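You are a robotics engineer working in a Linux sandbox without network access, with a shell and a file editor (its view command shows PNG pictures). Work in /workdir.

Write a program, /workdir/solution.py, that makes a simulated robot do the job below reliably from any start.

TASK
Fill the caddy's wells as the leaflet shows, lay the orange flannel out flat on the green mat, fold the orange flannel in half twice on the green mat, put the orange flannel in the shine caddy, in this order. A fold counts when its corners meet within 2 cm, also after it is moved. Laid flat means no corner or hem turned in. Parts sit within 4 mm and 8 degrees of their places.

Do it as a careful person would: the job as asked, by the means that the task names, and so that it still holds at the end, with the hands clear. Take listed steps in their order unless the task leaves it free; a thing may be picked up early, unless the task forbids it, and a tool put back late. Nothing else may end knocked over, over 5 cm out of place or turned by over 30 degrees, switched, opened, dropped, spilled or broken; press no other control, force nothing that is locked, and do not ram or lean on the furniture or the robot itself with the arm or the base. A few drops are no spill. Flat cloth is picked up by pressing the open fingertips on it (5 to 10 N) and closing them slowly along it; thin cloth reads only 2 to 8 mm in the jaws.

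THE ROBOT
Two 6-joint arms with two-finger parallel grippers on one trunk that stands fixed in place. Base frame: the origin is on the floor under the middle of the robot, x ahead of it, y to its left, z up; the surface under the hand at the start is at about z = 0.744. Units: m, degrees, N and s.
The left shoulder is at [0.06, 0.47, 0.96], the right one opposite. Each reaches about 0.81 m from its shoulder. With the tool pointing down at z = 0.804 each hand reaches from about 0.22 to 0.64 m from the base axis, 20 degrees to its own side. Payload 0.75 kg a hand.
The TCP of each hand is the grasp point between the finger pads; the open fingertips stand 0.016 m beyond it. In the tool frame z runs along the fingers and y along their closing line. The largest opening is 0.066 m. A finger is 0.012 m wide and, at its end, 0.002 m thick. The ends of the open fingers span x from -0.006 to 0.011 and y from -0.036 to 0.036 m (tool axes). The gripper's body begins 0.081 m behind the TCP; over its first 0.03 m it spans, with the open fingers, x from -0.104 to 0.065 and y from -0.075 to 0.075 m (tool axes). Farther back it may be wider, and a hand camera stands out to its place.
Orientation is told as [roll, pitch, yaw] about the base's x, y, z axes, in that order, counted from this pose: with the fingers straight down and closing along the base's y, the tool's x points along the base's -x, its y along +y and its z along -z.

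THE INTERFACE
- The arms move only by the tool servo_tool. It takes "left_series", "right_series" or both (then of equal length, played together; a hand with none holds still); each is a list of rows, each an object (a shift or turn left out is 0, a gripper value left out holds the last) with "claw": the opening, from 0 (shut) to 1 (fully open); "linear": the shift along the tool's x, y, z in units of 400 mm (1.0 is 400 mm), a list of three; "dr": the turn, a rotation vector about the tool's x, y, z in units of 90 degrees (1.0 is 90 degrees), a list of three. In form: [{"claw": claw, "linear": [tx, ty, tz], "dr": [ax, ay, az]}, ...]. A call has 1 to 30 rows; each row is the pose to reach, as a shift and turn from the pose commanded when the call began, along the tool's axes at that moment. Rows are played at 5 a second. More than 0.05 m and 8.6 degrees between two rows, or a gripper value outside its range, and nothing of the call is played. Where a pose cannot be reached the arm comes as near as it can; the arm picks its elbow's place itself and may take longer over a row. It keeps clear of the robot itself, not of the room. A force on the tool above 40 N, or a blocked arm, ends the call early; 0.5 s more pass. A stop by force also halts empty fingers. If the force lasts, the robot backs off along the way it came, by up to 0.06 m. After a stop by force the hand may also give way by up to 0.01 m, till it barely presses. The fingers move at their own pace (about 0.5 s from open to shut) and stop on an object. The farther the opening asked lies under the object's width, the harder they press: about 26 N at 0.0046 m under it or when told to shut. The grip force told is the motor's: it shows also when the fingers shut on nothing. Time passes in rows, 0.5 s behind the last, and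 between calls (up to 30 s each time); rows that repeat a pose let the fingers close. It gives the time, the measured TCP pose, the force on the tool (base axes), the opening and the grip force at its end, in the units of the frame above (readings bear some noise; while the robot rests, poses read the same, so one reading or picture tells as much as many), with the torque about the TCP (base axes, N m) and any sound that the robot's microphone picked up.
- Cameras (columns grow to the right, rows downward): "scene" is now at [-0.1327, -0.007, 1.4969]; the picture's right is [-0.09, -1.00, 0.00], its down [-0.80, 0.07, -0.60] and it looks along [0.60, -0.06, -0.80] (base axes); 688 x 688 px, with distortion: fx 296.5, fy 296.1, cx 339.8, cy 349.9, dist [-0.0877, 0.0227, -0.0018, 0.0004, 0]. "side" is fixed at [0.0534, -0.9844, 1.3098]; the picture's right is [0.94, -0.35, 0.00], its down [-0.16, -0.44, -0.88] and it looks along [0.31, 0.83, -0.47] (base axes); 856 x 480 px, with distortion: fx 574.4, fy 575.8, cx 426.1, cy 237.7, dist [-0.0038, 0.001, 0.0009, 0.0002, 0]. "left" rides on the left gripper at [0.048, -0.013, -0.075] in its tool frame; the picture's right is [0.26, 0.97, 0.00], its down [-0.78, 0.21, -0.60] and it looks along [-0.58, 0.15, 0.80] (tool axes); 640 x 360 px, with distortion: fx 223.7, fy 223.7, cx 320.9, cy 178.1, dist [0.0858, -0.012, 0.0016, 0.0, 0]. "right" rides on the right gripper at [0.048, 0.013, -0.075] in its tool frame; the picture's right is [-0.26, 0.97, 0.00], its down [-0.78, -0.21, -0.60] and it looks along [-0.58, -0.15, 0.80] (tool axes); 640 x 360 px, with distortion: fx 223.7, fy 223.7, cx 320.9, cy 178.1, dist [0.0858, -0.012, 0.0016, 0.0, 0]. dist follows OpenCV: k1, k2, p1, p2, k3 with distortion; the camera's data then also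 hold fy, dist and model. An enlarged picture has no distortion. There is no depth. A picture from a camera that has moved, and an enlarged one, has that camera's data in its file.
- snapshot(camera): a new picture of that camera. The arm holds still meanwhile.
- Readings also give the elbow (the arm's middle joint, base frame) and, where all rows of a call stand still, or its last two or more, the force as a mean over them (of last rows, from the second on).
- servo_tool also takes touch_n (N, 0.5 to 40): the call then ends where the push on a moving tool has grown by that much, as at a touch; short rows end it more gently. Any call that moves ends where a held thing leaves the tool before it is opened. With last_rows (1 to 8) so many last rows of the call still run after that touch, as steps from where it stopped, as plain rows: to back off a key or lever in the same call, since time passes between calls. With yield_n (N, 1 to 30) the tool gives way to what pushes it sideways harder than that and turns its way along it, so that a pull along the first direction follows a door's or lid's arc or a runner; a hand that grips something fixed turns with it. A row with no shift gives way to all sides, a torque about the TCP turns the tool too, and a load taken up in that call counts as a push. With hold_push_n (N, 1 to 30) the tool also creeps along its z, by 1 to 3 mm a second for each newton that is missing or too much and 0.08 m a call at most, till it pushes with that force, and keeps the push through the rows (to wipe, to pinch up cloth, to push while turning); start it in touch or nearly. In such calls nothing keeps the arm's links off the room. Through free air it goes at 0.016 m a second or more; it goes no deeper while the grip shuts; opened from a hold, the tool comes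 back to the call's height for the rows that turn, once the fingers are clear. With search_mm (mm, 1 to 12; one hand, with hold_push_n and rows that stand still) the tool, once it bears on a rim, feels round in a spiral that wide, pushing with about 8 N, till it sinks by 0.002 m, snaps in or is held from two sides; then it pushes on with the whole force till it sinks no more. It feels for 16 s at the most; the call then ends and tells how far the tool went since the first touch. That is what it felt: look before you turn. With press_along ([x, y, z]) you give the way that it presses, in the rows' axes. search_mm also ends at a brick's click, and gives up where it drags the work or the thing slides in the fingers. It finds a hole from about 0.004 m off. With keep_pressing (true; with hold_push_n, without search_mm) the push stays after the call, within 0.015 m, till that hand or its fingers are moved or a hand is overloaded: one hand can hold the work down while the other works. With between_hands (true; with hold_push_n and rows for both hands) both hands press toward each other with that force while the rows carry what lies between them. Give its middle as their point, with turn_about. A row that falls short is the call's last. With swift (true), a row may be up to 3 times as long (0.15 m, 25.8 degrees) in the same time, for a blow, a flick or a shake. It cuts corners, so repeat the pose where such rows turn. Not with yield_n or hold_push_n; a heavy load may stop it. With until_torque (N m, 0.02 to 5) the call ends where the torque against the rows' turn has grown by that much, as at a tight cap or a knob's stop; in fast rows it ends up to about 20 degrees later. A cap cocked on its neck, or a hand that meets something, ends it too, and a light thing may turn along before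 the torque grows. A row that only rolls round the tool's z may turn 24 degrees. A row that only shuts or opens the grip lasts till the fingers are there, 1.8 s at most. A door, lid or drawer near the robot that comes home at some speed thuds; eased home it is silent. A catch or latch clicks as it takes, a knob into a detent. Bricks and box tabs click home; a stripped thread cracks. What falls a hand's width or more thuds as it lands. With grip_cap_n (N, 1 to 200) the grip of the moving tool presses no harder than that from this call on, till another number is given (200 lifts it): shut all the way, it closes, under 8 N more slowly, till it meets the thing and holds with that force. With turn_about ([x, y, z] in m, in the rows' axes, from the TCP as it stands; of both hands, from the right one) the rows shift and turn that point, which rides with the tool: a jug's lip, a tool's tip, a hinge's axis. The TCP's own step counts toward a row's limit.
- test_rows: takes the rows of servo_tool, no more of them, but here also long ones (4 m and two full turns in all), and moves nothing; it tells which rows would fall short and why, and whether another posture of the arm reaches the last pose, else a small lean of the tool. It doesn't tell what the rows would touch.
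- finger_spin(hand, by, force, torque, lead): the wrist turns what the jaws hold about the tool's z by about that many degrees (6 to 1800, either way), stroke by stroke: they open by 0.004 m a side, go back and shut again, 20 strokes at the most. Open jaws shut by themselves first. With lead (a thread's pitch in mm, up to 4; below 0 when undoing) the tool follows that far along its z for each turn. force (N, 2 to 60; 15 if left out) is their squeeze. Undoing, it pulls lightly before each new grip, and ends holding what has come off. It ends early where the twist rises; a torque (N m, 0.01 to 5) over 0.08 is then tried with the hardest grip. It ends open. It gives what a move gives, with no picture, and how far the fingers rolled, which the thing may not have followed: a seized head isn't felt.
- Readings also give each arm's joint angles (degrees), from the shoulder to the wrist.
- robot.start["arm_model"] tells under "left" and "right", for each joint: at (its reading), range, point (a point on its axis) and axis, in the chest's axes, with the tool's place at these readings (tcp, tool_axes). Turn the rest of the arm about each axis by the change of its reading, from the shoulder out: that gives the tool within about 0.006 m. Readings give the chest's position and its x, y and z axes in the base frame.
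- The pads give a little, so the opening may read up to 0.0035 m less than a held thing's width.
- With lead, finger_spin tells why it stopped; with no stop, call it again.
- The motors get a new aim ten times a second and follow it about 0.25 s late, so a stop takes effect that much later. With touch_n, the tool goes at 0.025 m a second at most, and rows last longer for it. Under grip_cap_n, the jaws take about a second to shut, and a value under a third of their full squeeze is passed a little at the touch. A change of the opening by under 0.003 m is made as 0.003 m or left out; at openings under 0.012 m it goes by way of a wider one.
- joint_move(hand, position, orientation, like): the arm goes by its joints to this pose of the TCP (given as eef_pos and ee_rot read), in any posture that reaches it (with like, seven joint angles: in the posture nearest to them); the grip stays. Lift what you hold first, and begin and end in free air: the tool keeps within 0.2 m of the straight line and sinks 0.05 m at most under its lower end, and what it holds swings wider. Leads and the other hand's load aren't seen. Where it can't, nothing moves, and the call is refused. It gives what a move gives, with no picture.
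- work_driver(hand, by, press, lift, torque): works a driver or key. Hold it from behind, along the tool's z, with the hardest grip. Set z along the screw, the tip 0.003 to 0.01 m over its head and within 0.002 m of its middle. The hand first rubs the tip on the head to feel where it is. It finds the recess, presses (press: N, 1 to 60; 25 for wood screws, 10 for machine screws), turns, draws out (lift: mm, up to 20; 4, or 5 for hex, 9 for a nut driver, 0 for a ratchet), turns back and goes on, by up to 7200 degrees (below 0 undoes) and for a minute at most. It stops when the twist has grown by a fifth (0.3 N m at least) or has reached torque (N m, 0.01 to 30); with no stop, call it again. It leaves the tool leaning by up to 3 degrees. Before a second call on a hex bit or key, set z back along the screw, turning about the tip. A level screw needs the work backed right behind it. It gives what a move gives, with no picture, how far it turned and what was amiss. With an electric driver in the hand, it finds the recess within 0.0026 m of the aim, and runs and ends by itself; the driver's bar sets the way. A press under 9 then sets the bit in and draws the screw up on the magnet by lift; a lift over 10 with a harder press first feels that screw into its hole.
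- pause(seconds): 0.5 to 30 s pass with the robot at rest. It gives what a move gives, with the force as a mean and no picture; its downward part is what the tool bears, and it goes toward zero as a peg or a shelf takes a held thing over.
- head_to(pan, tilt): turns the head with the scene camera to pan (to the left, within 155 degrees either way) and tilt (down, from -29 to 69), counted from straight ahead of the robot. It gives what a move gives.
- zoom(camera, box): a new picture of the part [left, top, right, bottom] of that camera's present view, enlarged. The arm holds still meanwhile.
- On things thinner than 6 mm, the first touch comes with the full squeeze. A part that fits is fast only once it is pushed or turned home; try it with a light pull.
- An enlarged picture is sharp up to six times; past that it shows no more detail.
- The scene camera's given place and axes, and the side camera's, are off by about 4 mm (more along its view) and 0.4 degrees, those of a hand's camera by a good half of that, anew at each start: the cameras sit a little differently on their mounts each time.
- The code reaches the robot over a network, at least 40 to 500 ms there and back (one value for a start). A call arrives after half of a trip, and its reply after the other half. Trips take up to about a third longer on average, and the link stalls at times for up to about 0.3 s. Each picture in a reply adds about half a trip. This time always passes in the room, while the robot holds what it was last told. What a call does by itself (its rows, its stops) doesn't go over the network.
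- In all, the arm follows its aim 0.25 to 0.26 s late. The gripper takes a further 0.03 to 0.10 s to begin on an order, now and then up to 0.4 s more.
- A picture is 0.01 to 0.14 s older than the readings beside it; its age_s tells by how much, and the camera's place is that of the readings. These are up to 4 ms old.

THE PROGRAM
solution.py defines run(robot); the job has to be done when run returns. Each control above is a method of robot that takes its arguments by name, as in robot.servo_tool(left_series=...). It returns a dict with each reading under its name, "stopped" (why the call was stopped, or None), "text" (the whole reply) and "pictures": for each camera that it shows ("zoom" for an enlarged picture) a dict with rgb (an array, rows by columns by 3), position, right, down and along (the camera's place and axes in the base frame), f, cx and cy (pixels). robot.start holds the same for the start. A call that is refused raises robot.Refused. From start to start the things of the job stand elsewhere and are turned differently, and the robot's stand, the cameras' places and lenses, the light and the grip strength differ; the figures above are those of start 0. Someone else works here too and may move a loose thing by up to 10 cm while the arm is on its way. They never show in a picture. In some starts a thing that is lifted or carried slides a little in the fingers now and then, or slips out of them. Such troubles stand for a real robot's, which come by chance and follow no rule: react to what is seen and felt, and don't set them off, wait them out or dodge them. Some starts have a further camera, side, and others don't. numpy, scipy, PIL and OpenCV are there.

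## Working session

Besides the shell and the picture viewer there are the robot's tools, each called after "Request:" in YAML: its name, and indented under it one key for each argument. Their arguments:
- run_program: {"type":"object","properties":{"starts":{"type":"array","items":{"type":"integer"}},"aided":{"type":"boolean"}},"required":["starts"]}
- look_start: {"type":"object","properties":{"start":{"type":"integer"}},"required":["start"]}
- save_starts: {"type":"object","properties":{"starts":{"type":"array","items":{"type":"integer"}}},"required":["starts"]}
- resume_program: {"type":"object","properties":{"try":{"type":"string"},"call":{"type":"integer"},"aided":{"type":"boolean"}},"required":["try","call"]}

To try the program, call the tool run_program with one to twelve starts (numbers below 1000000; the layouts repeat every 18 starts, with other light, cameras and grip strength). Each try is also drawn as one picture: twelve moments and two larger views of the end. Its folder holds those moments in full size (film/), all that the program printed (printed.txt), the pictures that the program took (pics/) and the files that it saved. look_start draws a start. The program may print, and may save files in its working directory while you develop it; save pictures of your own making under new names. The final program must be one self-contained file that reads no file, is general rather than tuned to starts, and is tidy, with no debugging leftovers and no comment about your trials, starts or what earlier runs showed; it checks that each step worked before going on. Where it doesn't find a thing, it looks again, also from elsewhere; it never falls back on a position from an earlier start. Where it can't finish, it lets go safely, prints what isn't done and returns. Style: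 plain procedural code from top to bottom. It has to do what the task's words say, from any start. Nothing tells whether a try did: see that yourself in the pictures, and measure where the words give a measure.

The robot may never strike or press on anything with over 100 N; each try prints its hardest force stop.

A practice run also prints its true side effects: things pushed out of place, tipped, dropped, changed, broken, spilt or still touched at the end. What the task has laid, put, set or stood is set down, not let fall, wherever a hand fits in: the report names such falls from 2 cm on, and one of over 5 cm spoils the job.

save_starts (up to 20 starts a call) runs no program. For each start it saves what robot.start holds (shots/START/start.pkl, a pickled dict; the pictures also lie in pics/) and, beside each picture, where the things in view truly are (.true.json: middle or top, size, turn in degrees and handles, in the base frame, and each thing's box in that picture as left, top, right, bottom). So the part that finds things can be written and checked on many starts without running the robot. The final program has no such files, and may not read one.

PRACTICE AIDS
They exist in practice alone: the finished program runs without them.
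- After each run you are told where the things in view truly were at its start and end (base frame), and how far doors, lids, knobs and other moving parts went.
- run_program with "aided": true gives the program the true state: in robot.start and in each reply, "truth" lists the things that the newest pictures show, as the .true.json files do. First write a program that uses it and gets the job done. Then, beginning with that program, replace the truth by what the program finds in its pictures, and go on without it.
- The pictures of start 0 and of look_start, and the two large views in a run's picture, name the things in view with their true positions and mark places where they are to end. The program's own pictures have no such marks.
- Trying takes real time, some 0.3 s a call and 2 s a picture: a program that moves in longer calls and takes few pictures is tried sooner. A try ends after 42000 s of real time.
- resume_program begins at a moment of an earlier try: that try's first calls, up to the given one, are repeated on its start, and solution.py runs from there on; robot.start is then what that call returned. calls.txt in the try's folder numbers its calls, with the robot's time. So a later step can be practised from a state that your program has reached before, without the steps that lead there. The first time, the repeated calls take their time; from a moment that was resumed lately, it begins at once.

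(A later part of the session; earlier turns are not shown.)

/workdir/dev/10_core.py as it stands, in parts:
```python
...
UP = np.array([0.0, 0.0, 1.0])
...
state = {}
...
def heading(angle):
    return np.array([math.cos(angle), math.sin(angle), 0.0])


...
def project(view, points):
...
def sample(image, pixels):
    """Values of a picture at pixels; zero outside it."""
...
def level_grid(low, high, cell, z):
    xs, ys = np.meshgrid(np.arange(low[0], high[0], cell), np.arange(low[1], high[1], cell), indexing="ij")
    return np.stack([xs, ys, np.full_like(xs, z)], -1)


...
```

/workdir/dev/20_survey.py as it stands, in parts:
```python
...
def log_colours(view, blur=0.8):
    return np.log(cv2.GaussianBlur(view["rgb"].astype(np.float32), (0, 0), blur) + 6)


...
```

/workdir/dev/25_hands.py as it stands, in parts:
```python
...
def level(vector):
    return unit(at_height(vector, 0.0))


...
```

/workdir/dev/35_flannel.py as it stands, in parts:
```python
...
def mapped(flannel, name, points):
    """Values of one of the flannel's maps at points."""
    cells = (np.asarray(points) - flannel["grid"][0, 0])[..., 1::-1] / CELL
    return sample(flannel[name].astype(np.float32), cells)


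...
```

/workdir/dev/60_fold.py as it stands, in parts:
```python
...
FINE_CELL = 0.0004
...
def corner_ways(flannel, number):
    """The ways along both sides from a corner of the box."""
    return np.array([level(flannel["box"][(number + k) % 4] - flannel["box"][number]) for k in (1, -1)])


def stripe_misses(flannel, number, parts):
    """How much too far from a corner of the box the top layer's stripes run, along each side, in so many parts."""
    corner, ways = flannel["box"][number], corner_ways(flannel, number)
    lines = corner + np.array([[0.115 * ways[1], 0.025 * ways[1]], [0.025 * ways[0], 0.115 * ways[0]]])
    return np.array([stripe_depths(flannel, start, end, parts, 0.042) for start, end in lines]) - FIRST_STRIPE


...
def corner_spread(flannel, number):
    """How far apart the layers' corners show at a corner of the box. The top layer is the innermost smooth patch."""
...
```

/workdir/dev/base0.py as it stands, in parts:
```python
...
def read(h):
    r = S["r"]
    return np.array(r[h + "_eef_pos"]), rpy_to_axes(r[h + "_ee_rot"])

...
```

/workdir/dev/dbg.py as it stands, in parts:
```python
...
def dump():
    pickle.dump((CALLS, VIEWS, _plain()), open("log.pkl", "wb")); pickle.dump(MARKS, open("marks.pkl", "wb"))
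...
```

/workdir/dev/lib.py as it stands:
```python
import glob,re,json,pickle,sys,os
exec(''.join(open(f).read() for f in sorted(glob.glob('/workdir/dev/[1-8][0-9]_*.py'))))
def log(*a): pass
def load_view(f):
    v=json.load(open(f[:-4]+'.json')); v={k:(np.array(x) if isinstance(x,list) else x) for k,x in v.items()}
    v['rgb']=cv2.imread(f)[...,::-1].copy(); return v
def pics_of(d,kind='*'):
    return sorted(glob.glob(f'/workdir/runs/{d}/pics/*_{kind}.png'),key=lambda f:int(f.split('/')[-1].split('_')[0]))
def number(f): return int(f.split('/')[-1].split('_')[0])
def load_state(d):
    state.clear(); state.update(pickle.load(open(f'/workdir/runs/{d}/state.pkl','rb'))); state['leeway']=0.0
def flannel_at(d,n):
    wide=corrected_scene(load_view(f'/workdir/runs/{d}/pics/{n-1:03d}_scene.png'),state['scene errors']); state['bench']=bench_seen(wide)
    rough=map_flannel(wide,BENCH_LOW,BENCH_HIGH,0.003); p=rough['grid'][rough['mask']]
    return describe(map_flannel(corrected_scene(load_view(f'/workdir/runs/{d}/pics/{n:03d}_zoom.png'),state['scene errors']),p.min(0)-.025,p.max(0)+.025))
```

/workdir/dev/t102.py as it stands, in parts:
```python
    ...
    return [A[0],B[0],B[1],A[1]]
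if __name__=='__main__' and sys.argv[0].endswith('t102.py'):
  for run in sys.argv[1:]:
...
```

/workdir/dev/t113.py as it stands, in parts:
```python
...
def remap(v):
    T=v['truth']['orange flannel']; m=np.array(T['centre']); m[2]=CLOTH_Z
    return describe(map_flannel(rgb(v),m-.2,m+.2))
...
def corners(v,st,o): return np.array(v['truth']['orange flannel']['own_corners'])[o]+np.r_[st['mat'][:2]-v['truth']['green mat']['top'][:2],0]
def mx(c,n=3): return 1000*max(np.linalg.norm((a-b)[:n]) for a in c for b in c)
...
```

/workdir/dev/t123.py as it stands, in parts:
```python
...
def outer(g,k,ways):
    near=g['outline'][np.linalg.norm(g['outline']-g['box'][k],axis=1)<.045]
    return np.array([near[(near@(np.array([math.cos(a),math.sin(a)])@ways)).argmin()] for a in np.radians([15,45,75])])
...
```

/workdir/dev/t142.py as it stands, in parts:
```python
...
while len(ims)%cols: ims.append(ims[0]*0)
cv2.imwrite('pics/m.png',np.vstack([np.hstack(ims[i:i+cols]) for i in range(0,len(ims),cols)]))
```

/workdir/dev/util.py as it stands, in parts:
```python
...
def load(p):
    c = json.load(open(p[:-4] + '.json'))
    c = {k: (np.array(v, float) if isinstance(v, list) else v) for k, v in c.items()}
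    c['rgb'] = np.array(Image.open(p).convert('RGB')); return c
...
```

```bash
cd /workdir && cat > dev/ends.py <<'EOF'
ENDS={'122':{49:([0.445,-0.085],[[0.477,-0.322,0.755],[0.476,-0.32,0.754],[0.472,-0.32,0.747],[0.473,-0.331,0.764]]),
50:([0.345,0.065],[[0.365,-0.173,0.755],[0.355,-0.182,0.765],[0.364,-0.174,0.747],[0.365,-0.174,0.753]]),
51:([0.445,0.015],[[0.457,-0.217,0.755],[0.457,-0.217,0.753],[0.45,-0.219,0.75],[0.455,-0.221,0.764]]),
52:([0.495,0.015],[[0.478,-0.216,0.755],[0.483,-0.218,0.753],[0.486,-0.219,0.749],[0.479,-0.222,0.75]]),
53:([0.495,-0.135],[[0.512,-0.381,0.767],[0.516,-0.38,0.747],[0.517,-0.38,0.749],[0.519,-0.37,0.757]]),
54:([0.395,-0.135],[[0.444,-0.369,0.748],[0.425,-0.375,0.751],[0.423,-0.373,0.751],[0.434,-0.37,0.753]]),
55:([0.495,-0.135],[[0.509,-0.371,0.754],[0.508,-0.371,0.747],[0.503,-0.379,0.756],[0.508,-0.368,0.76]]),
56:([0.445,-0.135],[[0.472,-0.373,0.756],[0.465,-0.379,0.751],[0.464,-0.378,0.749],[0.46,-0.379,0.757]]),
57:([0.445,-0.085],[[0.486,-0.333,0.754],[0.47,-0.321,0.754],[0.47,-0.32,0.748],[0.461,-0.326,0.76]]),
58:([0.495,-0.135],[[0.508,-0.374,0.755],[0.503,-0.378,0.764],[0.498,-0.377,0.748],[0.498,-0.377,0.749]]),
59:([0.445,0.065],[[0.465,-0.176,0.754],[0.464,-0.178,0.752],[0.463,-0.179,0.747],[0.46,-0.179,0.757]])}}
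EOF
cat > dev/t146.py <<'EOF'
# -> dev/corners.pkl : described packets (no grids) with truth
exec(open('dev/t113.py').read()); exec(open('dev/lib.py').read()); exec(open('dev/ends.py').read())
out=[]
def add(name,tag,f,c,st):
    k=np.linalg.norm(f['box']-np.median(c,0),axis=1).argmin() if c is not None else np.argmax(f['box']@heading(.7*math.pi))
    f['view'].pop('truth',None); f['view'].pop('colours',None)
    out.append(dict(name=name,tag=tag,f=f,c=c,k=k,st=dict(st)))
for e in pickle.load(open('dev/packets.pkl','rb')):
    if e['tag'] in('turn_packet','crimp_packet','stow') and e['run'][:3] in('112','119','121'):
        state.update(e['st']); add('%s.%d'%(e['run'],e['attempt']),e['tag'],remap(e['view']),e['c'],e['st'])
for s,(m,c) in ENDS['122'].items():
    d='122_start%d'%s; load_state(d); Z=pics_of(d,'zoom'); c=np.array(c)+np.r_[state['mat'][:2]-m,0]
    st={k:state[k] for k in('mat','caddy','lens')}; st['lens']={k:v for k,v in st['lens'].items() if k!='rgb'}
    f=flannel_at(d,number(Z[-4])); st['bench']=state['bench']; add('122/%d'%s,'crimp_packet',f,None,st)
    add('122/%d'%s,'stow',flannel_at(d,number(Z[-2])),c[np.argsort(c[:,2])],st)
pickle.dump(out,open('dev/corners.pkl','wb')); print(len(out))
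EOF
python3 dev/t146.py; ls -la dev/corners.pkl
cat > dev/t147.py <<'EOF'
exec(open('dev/t113.py').read())
D=pickle.load(open('dev/corners.pkl','rb')); A={}
for e in D: A.setdefault(e['name'],[]).append(e)
for n,es in A.items():
    s='%-9s'%n
    cr=[e for e in es if e['tag']=='crimp_packet']
    if cr and cr[0]['c'] is not None: s+=' '.join('%2.0f'%mx(e['c']) for e in es if e['tag']!='stow').ljust(12)
    else: s+=' '*12
    for e in cr[-1:]+[e for e in es if e['tag']=='stow'][-1:]:
        state.update(e['st']); f,k,c=e['f'],e['k'],e['c']; b=f['box']
        n2=level(b[k]-b[(k+1)%4]); n1=np.cross(UP,n2); R=np.array([n2,n1,UP]).T
        s+=' |'+(' '*42 if c is None else ''.join('(%3.0f%4.0f%3.0f)'%tuple(1000*(p-c[0])@R) for p in c[1:])+' %2.0f/%2.0f'%(mx(c),mx(c,2)))
        s+=' s%2.0f m%3.0f%3.0f g%2.0f'%(1000*corner_spread(f,k),*(1000*np.median(stripe_misses(f,k,3),1)),1000*f['gaps'][k])
    print(s)
EOF
python3 dev/t147.py
```

```text
174
-rw-r--r-- 1 agent agent 1086887457 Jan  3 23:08 dev/corners.pkl
112/1.0  18 13        |( -1   0  4)( -6   2 10)( -7   2 11) 13/ 7 s11 m  5 -2 g 0 |(  1  -1  3)( -7   1  9)( -9   4 11) 15/11 s11 m  4 -3 g 3
112/12.0 19 18        |(  7  -2  0)( 14  -1  1)( 14  -5  9) 18/15 s11 m  4  2 g 1 |(  6  -3  1)(  8  -6  2)(  7  -7 11) 15/10 s19 m  2  2 g 7
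112/14.0 30 21        |( -1   2  5)( -3  16  2)( -6  15 13) 21/17 s10 m  6 -3 g 4 |(  1  -0  7)( -3   7  8)( -7  12 16) 21/15 s11 m  4 -8 g 6
112/20.0 22 23        |( -2   3  1)(  6  10  3)(-11  17 10) 23/20 s19 m 13 -3 g 9 |(  0   0  2)(  7  -2  9)( -9   3 15) 18/17 s20 m 10 -5 g11
112/22.0 21 16        |(  2   2  1)(  4   4  4)( -2   8 14) 16/ 9 s 9 m -1 -2 g 4 |(  4  -2  1)(  2  -1  2)( -6  -2 17) 19/10 s16 m  0 -2 g 7
112/24.0 13 12        |(  5  -4  1)( 11   3  3)(  6   4  7) 12/11 s 9 m  5  3 g 1 |(  5  -3  2)(  9  -1  4)(  3   1  8) 10/ 9 s 6 m  6  4 g 5
112/3.0  13 15        |( -1   1  2)(  8   6  6)( -3   7 13) 15/11 s13 m  8 -2 g 3 |(  0   0  4)(  4   1 11)( -7   3 14) 16/11 s11 m  9 -1 g 7
112/31.0 21 22        |(  4   2  2)( -3  11  5)(-12   3 17) 22/16 s26 m  6 -2 g 5 |(  5   0  5)( -3   7  8)(-11   1 17) 20/16 s21 m  5 -4 g 3
112/35.0 33 18        |( -2   8  0)(  6  13 12)(-10   9 11) 18/17 s18 m 11  3 g 7 |( -1   7  0)(  2  10 14)(-14  14 11) 23/20 s18 m  9 -2 g10
112/5.0   7  7        |( -2  -1  1)(  2   1  3)( -3   6  3)  7/ 7 s 8 m  6 -3 g 3 |( -0  -1  1)(  0  -5  3)( -2  -1  3)  6/ 5 s 6 m  6  1 g 4
112/7.0  22 16        |(  2  -0  2)( 15  -1  5)(  3  -1 13) 16/15 s16 m  8  4 g 4 |(  1  -2  2)( 13  -8  6)(  1  -4 14) 17/16 s20 m  8  6 g13
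112/9.0  14 14        |( -1   0  2)(  4   7 10)( -2   6 12) 14/ 9 s13 m  8  0 g 5 |(  1  -2  4)(  2 -12  8)( -2 -10 10) 14/12 s21 m  6  3 g12
119/1.0  185 185      |(  0  -1  5)( -5   1 10)(-147-112  5) 185/185 s 8 m  5  1 g 1
119/1.1  22 21        |( -1  -1  3)( -0  -2  3)(-17 -12  3) 21/21 s19 m  2  5 g 1 |( -0  -3  6)( -3  -8  5)(-19 -15  3) 24/24 s25 m  9  9 g 5
119/12.0 13  9        |( -1  -2  2)(  6  -2  4)(  5  -5  6)  9/ 7 s10 m  4  1 g 3
119/12.1 25 21        |(  4  -5  5)( 13 -12  4)( 10 -17  8) 21/20 s25 m  4  7 g13 |(  3  -5  6)( 10 -14  3)(  7 -12 10) 17/17 s24 m  2  6 g11
119/16.0 12 11        |(  4  -6  0)(  3 -10  1)(  3  -1  4) 11/11 s 9 m  4  7 g 6
119/16.1 18  9        |(  2  -2  1)(  1  -1  2)( -1   7  1)  9/ 9 s10 m  4  3 g 1 |(  2  -2  0)(  2   2  1)(  1   7  3) 10/ 9 s 7 m  4 -2 g 5
119/20.0 25 16        |( -2   1  2)( 10  -0  0)(  0   0 13) 16/12 s15 m  9 -1 g 2
119/20.1 13 14        |(  4  -1  2)(  7   3  3)(  7   1 12) 14/ 8 s 9 m  3 -2 g 2 |(  4  -2  3)(  4   1  5)(  2   1 14) 14/ 4 s11 m  0 -4 g 1
119/26.0 20 11        |(  3  -4  3)(  3   6  4)( -1   7  5) 11/11 s 6 m  6  1 g 2
119/26.1 31 23        |(  1  -1  2)( 20  -2 -1)( -1   4  8) 23/21 s21 m 12  1 g 1 |(  1  -4  5)( 15 -19 -6)(  3  -9  4) 25/24 s22 m  8  1 g13
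119/3.0  28 26 25 23  |(  3   8  2)( 13   6  3)( 10 -12 12) 23/21 s25 m  2 16 g 2
119/3.1  29 30        |( -7   4  2)( 19 -10 -2)(  4  -2  1) 30/30 s23 m  9  5 g11 |( -6   1  1)( 13 -14  0)( -3  -8  1) 24/24 s23 m 14  9 g15
119/35.0 26 27        |(-11 -14  1)( 10  -2  6)(  7   1 14) 27/25 s13 m  4 -1 g 6
119/35.1 31 33        |(-21  -7  1)(  4  14  2)(-11  17 12) 33/33 s18 m 12 -3 g 4 |(-20  -8 -3)(  2  12  4)(-16  16  9) 30/29 s19 m  9 -6 g 9
119/5.0  18 16        |(  8  -4  0)(  7  -5  7)(  1   7  9) 16/14 s10 m  8  2 g 8
119/5.1  12 14        |(  5  -1  3)(  7  -3  6)( -1  -6 12) 14/ 9 s15 m  8  2 g 8 |(  4  -3  2)(  2 -13  4)( -7 -12 10) 17/14 s22 m 10  7 g 9
119/7.2  25 23        |(  1   6  2)(  8   8  7)( -2  -9 19) 23/20 s24 m  8  6 g 2 |(  1   2  3)(  5   1  9)( -8  -8 24) 26/16 s20 m  5  4 g 9
119/9.0  22 17        |( 11  -1  4)(  0   3  2)( -1 -12  9) 17/16 s21 m  8 10 g 5
119/9.1  16 16        |(  8  -2  0)( 10  -4  0)( -4  -1  7) 16/14 s15 m  9  5 g 6 |(  9  -3  0)( 11  -6 -2)(  3  -6  4) 13/12 s27 m  7 10 g12
121/36.0 18 19 19 19  |( -1   0  2)(  8  -8  6)(  2 -10 16) 19/12 s17 m  4  2 g 8
121/36.1 11 11        |(  0   3  1)(  9   5  1)(  8   2  5) 11/11 s 6 m -1  5 g 1 |( -0   1  5)(  8  -3  5)(  3  -5  7) 10/ 9 s12 m -1  7 g10
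121/37.0  8  7        |(  1   1  3)(  0   1  5)(  0   0  7)  7/ 1 s 7 m  5 -1 g 1 |(  1  -3  8)( -2  -8  7)( -9  -8  9) 15/12 s13 m 10  5 g 7
121/38.0 13  9        |(  7   0  2)(  8  -2  3)(  1   2  6)  9/ 9 s 9 m  8 -3 g 3 |(  6  -1  2)(  6  -3  4)( -6   1  4) 12/12 s12 m 10 -4 g 6
121/39.0 16 15        |(  0   1  3)(  0  11  8)( -1   8 12) 15/11 s 9 m  4  0 g 4 |(  2  -2  4)( -2   6  9)( -6   7 13) 16/12 s13 m -1 -1 g 5
121/40.0             
121/40.2 22 20 20 22  |(  5 -15  6)(  2 -11  6)(  0   7  7) 22/22 s 5 m  5  4 g 4
121/40.3 25 26 27     |(-14 -11 -2)( 11  -3  6)( -5  -1 11) 27/26 s17 m 10  0 g 6 |(-11 -12  1)( 11 -20  6)( -3 -17 16) 25/24 s30 m  6  7 g11
121/40.4 26 19 26 27  |( -2  -1  3)(  2   7  5)(-19   9 17) 27/21 s25 m  3  0 g 2
121/40.5 25 14        |( -3  -4  4)(  7 -10  4)( -3  -5 12) 14/13 s18 m  4  7 g 9 |( -1  -3  5)(  8 -11  5)( -3  -7 17) 19/14 s21 m  2  8 g10
121/41.0 18 15        |(  7  -4  0)(  6  -6 12)( -2  -1  9) 15/ 9 s12 m  9  4 g 4 |(  5  -6 -1)(  2 -13  9)( -6 -10  7) 16/13 s17 m 11 12 g 8
121/42.0 21 18        |( -1  -0  7)( -2   3 10)( -5  -1 17) 18/ 5 s13 m  5 -2 g 2 |(  2  -4  9)( -2  -2 10)( -8  -3 17) 19/ 9 s16 m  4 -3 g 3
121/44.0 18 16        |(  2   1  2)(  0   8  2)( -5  11 11) 16/12 s12 m  5  2 g 3 |(  3  -1  3)(  1   6  2)( -6   9 15) 18/13 s12 m  2  3 g 2
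121/45.1 42 35 33 32  |(  3  -3  0)(  3   5  0)(-26  11  4) 32/32 s40 m  7  5 g 3
121/45.2 132 131 129 130 |(  3  -1  1)( 11  -0  1)(-83 -90  3) 130/130 s25 m -1  4 g 2
121/45.3 24 21 19 19  |(  4  -7 -4)( 11 -16 -2)(  2  -4  8) 19/19 s19 m 11  6 g10
121/45.4 19 17 17     |(  3  -3  0)(  6  -6  8)( -3  -8 15) 17/10 s18 m  7  6 g 8 |(  3  -2  1)(  6  -8  7)( -3  -8 13) 15/10 s17 m  4  3 g 5
121/46.0 26 20 19     |( -1   1  6)( -4  10  6)(-10  14  8) 19/18 s16 m  3  3 g 6 |(  1  -3 10)( -1   3 11)( -8   9 12) 17/15 s 8 m  1  3 g 4
121/47.0 11 10        |(  5  -7  2)(  2   3  1)(  6   2  2) 10/10 s 6 m  4  3 g 1 |(  4  -9  2)(  1   1  1)(  2   1  3) 11/11 s 5 m  2  3 g 2
122/49                |                                           s14 m  5  2 g 3 |(  3  -3  7)(  2  -5  8)( -8  -8 17) 20/11 s21 m  7  6 g 6
122/50                |                                           s14 m  8 -2 g 2 |(  1  -1  6)(  1  -0  8)(-12   2 18) 22/13 s13 m  7 -3 g 6
122/51                |                                           s11 m  4 -1 g 2 |(  6  -4  3)(  6  -4  5)(  1  -5 14) 15/ 7 s17 m  2  4 g 8
122/52                |                                           s 5 m  3  7 g 1 |( -5   6  1)( -0   3  4)(  0   9  6) 10/ 9 s 4 m  2  1 g10
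122/53                |                                           s15 m  6  4 g 1 |(  1  -1  2)( 10   3 10)( -3   3 20) 20/13 s18 m  6  4 g 5
122/54                |                                           s11 m  9 -1 g 6 |(-17  10  3)(-17  13  3)( -7   7  5) 22/21 s21 m  7  1 g11
122/55                |                                           s13 m  3  0 g 3 |(  1  -1  7)( -9  -0  9)(  2   2 13) 13/12 s14 m  4  6 g 4
122/56                |                                           s11 m 10 -3 g 4 |( -0  -1  2)(  9  -4  7)( -3   3  8) 13/13 s13 m  9 -4 g10
122/57                |                                           s11 m  8  0 g 6 |(  0 -21  6)( -1  -1  6)(-10   3 12) 27/26 s12 m  7  2 g 2
122/58                |                                           s14 m  7  2 g 5 |(  0   0  1)(  8  -7  7)(  2  -5 16) 17/10 s18 m  2  4 g 2
122/59                |                                           s10 m  8 -1 g 3 |(  1  -0  5)(  4   0  7)( -2   2 10) 10/ 6 s 8 m  6 -3 g 4
```

```bash
cd /workdir && python3 - <<'EOF'
import pickle,numpy as np
D=pickle.load(open('dev/corners.pkl','rb'))
print({k:(v.shape,v.dtype) if hasattr(v,'shape') else type(v) for k,v in D[0]['f'].items()})
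print([k for k in D[0]['f']['view']])
for e in D:
    f=e['f']
    for k in list(f):
        if hasattr(f[k],'shape') and f[k].size>20000 and k not in('mask','grid'): del f[k]
    f['grid']=f['grid'][:2,:2].copy()
    f['view']={k:v for k,v in f['view'].items() if k in('position','right','down','along','f','cx','cy','rgb')}
pickle.dump(D,open('dev/corners_s.pkl','wb'))
EOF
ls -la dev/corners_s.pkl; grep -n "def mapped" -A6 dev/35_flannel.py; grep -n "def log_colours" -A10 dev/20_survey.py; grep -n "def tints_at" -A16 dev/35_flannel.py;  grep -n "def map_flannel" -A26 dev/35_flannel.py
cat > dev/t148.py <<'EOF'
exec(open('dev/t113.py').read())
D=pickle.load(open('dev/corners_s.pkl','rb')); A={}
for e in D: A.setdefault(e['name'],[]).append(e)
def rel(e):
    f,k,c=e['f'],e['k'],e['c']; b=f['box']; n2=level(b[k]-b[(k+1)%4]); n1=np.cross(UP,n2); return (c-c[0])@np.array([n2,n1,UP]).T
P=[]
for n,es in A.items():
    cr=[rel(e) for e in es if e['tag']=='crimp_packet' and e['c'] is not None][-1:]; st=[rel(e) for e in es if e['tag']=='stow'][-1:]
    if cr and st: P.append((cr[0],st[0]))
print(np.round(1000*np.mean([b-a for a,b in P],0),1),np.round(1000*np.std([b-a for a,b in P],0),1))
sh=np.mean([b-a for a,b in P],0)
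for n,es in A.items():
    cr=[rel(e) for e in es if e['tag']=='crimp_packet' and e['c'] is not None][-1:]; st=[rel(e) for e in es if e['tag']=='stow'][-1:]
    if cr and not st: P.append((cr[0],cr[0]+sh))
    if st and not cr: P.append((st[0]-sh,st[0]))
print(len(P))
for a in (-2,0,2,4,6):
    print(a,[ '%d/%d'%tuple(sum(max(mx(c+np.outer([0,0,1,1],[a,b,0])/1000) for c in p)<t for p in P) for t in (17,20)) for b in (-4,-2,0,2,4)])
EOF
python3 dev/t148.py
```

```text
{'view': <class 'dict'>, 'grid': ((400, 400, 3), dtype('float64')), 'warmth': ((400, 400), dtype('float32')), 'stripes': ((400, 400), dtype('float32')), 'mask': ((400, 400), dtype('bool')), 'outline': ((572, 3), dtype('float64')), 'middle': ((3,), dtype('float64')), 'area': ((), dtype('float64')), 'box': ((4, 3), dtype('float64')), 'sides': ((4,), dtype('float64')), 'gaps': ((4,), dtype('float64')), 'tucks': ((4, 3), dtype('float64')), 'frame': ((3,), dtype('float64')), 'square': ((4, 3), dtype('float64')), 'clearness': ((), dtype('float64'))}
['position', 'right', 'down', 'along', 'f', 'cx', 'cy', 'age_s', 'tag', 'call', 'file', 'rgb']
-rw-r--r-- 1 agent agent 275150162 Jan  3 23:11 dev/corners_s.pkl
55:def mapped(flannel, name, points):
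56-    """Values of one of the flannel's maps at points."""
57-    cells = (np.asarray(points) - flannel["grid"][0, 0])[..., 1::-1] / CELL
58-    return sample(flannel[name].astype(np.float32), cells)
59-
60-
61-def line_contrast(redness):
13:def log_colours(view, blur=0.8):
14-    return np.log(cv2.GaussianBlur(view["rgb"].astype(np.float32), (0, 0), blur) + 6)
15-
16-
17-def patches(mask, smallest):
18-    """The connected parts of a mask, largest first."""
19-    count, labels, stats, _ = cv2.connectedComponentsWithStats(mask.astype(np.uint8), connectivity=4)
20-    order = sorted(range(1, count), key=lambda k: -stats[k, cv2.CC_STAT_AREA])
21-    return [labels == k for k in order if stats[k, cv2.CC_STAT_AREA] >= smallest]
22-
23-
14:def tints_at(view, points):
15-    """The warmth, redness and glow seen at points. The flannel's warmth is over 1, and less on its folds."""
16-    colours = sample(log_colours(view, 0.6), project(view, points))
17-    red, green, blue = np.moveaxis(np.where(colours > 0, colours - state["bench"], 0), -1, 0)
18-    redness = red - green - 0.39 * (red - blue)
19-    red = np.where(colours[..., 0] > math.log(256), np.maximum(red, green + 0.7 * (green - blue)), red)  # overexposed
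20-    return red - blue, redness, 1.8 * red - blue
21-
22-
23-def stripes_in(warmth, redness, mask):
24-    """How much redder than the rest of the flannel each place is, without the sheen of its slopes."""
25-    return redness - np.median(redness[mask]) - 0.25 * np.maximum(np.median(warmth[mask]) - warmth, 0)
26-
27-
28-def map_flannel(view, low, high, cell=CELL):
29-    """Maps of the flannel from above, or None."""
30-    grid = level_grid(low, high, cell, CLOTH_Z)
28:def map_flannel(view, low, high, cell=CELL):
29-    """Maps of the flannel from above, or None."""
30-    grid = level_grid(low, high, cell, CLOTH_Z)
31-    warmth, redness, glow = tints_at(view, grid)
32-    in_caddy = to_frame(state["caddy"], grid)[..., :2]
33-    over_caddy = np.all(np.abs(in_caddy - [0.008, -0.008]) < CADDY_HALF + 0.012 + cell, -1)
34-    cores = patches(opened(glow > 1.0, 3), 0.0004 / cell ** 2)
35-    near = cv2.distanceTransform(np.uint8(~np.any(cores, 0)), cv2.DIST_L2, 3) * cell < 0.012 if cores else False
36-    found = patches(near & np.where(over_caddy, glow > 1.0, warmth > 0.4), 0.008 / cell ** 2)
37-    if not found:
38-        return None
39-    mask = max(found, key=lambda patch: np.maximum(glow[patch] - 1.1, 0).sum())
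40-    return {"view": view, "grid": grid, "warmth": warmth, "stripes": stripes_in(warmth, redness, mask),
41-            "mask": filled(mask)}
42-
43-
44-def outline_of(flannel):
45-    """The outline as evenly spaced points, anticlockwise from above."""
46-    rows = max(cv2.findContours(flannel["mask"].astype(np.uint8), cv2.RETR_EXTERNAL, cv2.CHAIN_APPROX_NONE)[0], key=len)
47-    points = gaussian_filter1d(flannel["grid"][rows[:, 0, 1], rows[:, 0, 0]], 0.8, axis=0, mode="wrap")
48-    if cv2.contourArea(points[:, :2].astype(np.float32), True) < 0:
49-        points = points[::-1]
50-    points = np.r_[points, points[:1]]
51-    run = np.r_[0, np.cumsum(np.linalg.norm(np.diff(points, axis=0), axis=1))]
52-    return np.stack([np.interp(np.arange(0, run[-1], CELL), run, points[:, k]) for k in range(3)], -1)
53-
54-
[[ 0.   0.   0. ]
 [ 0.7 -1.7  1. ]
 [-1.7 -5.7  0.9]
 [-2.3 -4.1  0.9]] [[0.  0.  0. ]
 [1.2 1.4 1.8]
 [2.1 4.8 2.5]
 [3.5 5.1 2.5]]
60
-2 ['19/29', '23/31', '26/33', '24/32', '23/35']
0 ['21/33', '22/34', '26/34', '27/36', '24/37']
2 ['21/33', '24/35', '25/36', '27/35', '23/37']
4 ['20/34', '22/37', '25/37', '26/36', '20/36']
6 ['15/33', '16/37', '16/36', '17/36', '15/34']
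```

```bash
cd /workdir && rm dev/corners.pkl && cat > dev/t149.py <<'EOF'
exec(open('dev/t113.py').read())
D=pickle.load(open('dev/corners_s.pkl','rb')); A={}
for e in D: A.setdefault(e['name'],[]).append(e)
def ray_strength(shade,angles,near,far):
    g=np.gradient(shade); best=0
    for a in angles:
        d=np.array([math.cos(a),math.sin(a)]); n=(g[1]*d[0]-g[0]*d[1]).astype(np.float32); parts=[]
        for lo,hi in ((near,(near+far)/2),((near+far)/2,far)):
            parts.append(np.mean([cv2.warpAffine(n,np.array([[1,0,-t*d[1]],[0,1,-t*d[0]]]),n.shape[::-1]) for t in np.arange(lo,hi,2.0)],0))
        best=np.maximum(best,np.maximum(np.minimum(*parts),-np.maximum(*parts)))
    return best
def tips(f,k):
    points=f['box'][k]+level_grid((-.016,-.016),(.05,.05),FINE_CELL,0.0)[...,:2]@corner_ways(f,k)
    shade=cv2.GaussianBlur(sample(log_colours(f['view'],0.5)[...,:2].mean(-1),project(f['view'],points)),(0,0),1.0)
    noise=np.median(np.hypot(*np.gradient(shade))[100:,100:])
    rays=[cv2.dilate(ray_strength(shade,np.radians(b+np.arange(-24,25,8)),2,16),np.ones((3,3))) for b in (0,90)]
    s=np.minimum(*rays)/noise*cv2.dilate(mapped(f,'mask',points),np.ones((7,7)))
    peaks=np.argwhere((s==cv2.dilate(s,np.ones((9,9))))&(s>2.3))
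    return points,peaks,s[tuple(peaks.T)]
if __name__=='__main__':
  ims=[]
  for n,es in A.items():
    for e in [e for e in es if e['tag']==sys.argv[1]][-1:]:
        state.update(e['st']); f,k,c=e['f'],e['k'],e['c']
        points,peaks,sc=tips(f,k); P=points[tuple(peaks.T)]
        im=cv2.resize(sample(f['view']['rgb'],project(f['view'],points))[20:140,20:140,::-1],None,fx=2,fy=2,interpolation=cv2.INTER_CUBIC).copy()
        for p,s in zip(peaks,sc): cv2.circle(im,(int(2*p[1]-40),int(2*p[0]-40)),4,(255,0,0),1)
        t=0
        if c is not None:
            t=mx(c)
            for j,q in enumerate(c):
                d=np.linalg.norm(project(f['view'],points)-project(f['view'],q),axis=-1); p=np.unravel_index(d.argmin(),d.shape)
                cv2.putText(im,str(j+1),(int(2*p[1]-43),int(2*p[0]-37)),0,0.3,(255,255,255),1)
        cv2.putText(im,'%s T%.0f s%.0f L%.0f'%(n,t,1000*corner_spread(f,k),mx(P) if len(P) else 0),(2,12),0,0.45,(255,255,255),1); ims.append((t,im))
  ims=[i for _,i in sorted(ims,key=lambda x:x[0])]
  while len(ims)%8: ims.append(ims[0]*0)
  cv2.imwrite('pics/m.png',np.vstack([np.hstack(ims[i:i+8]) for i in range(0,len(ims),8)]))
EOF
python3 dev/t149.py stow
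```

```text
(no output)
```

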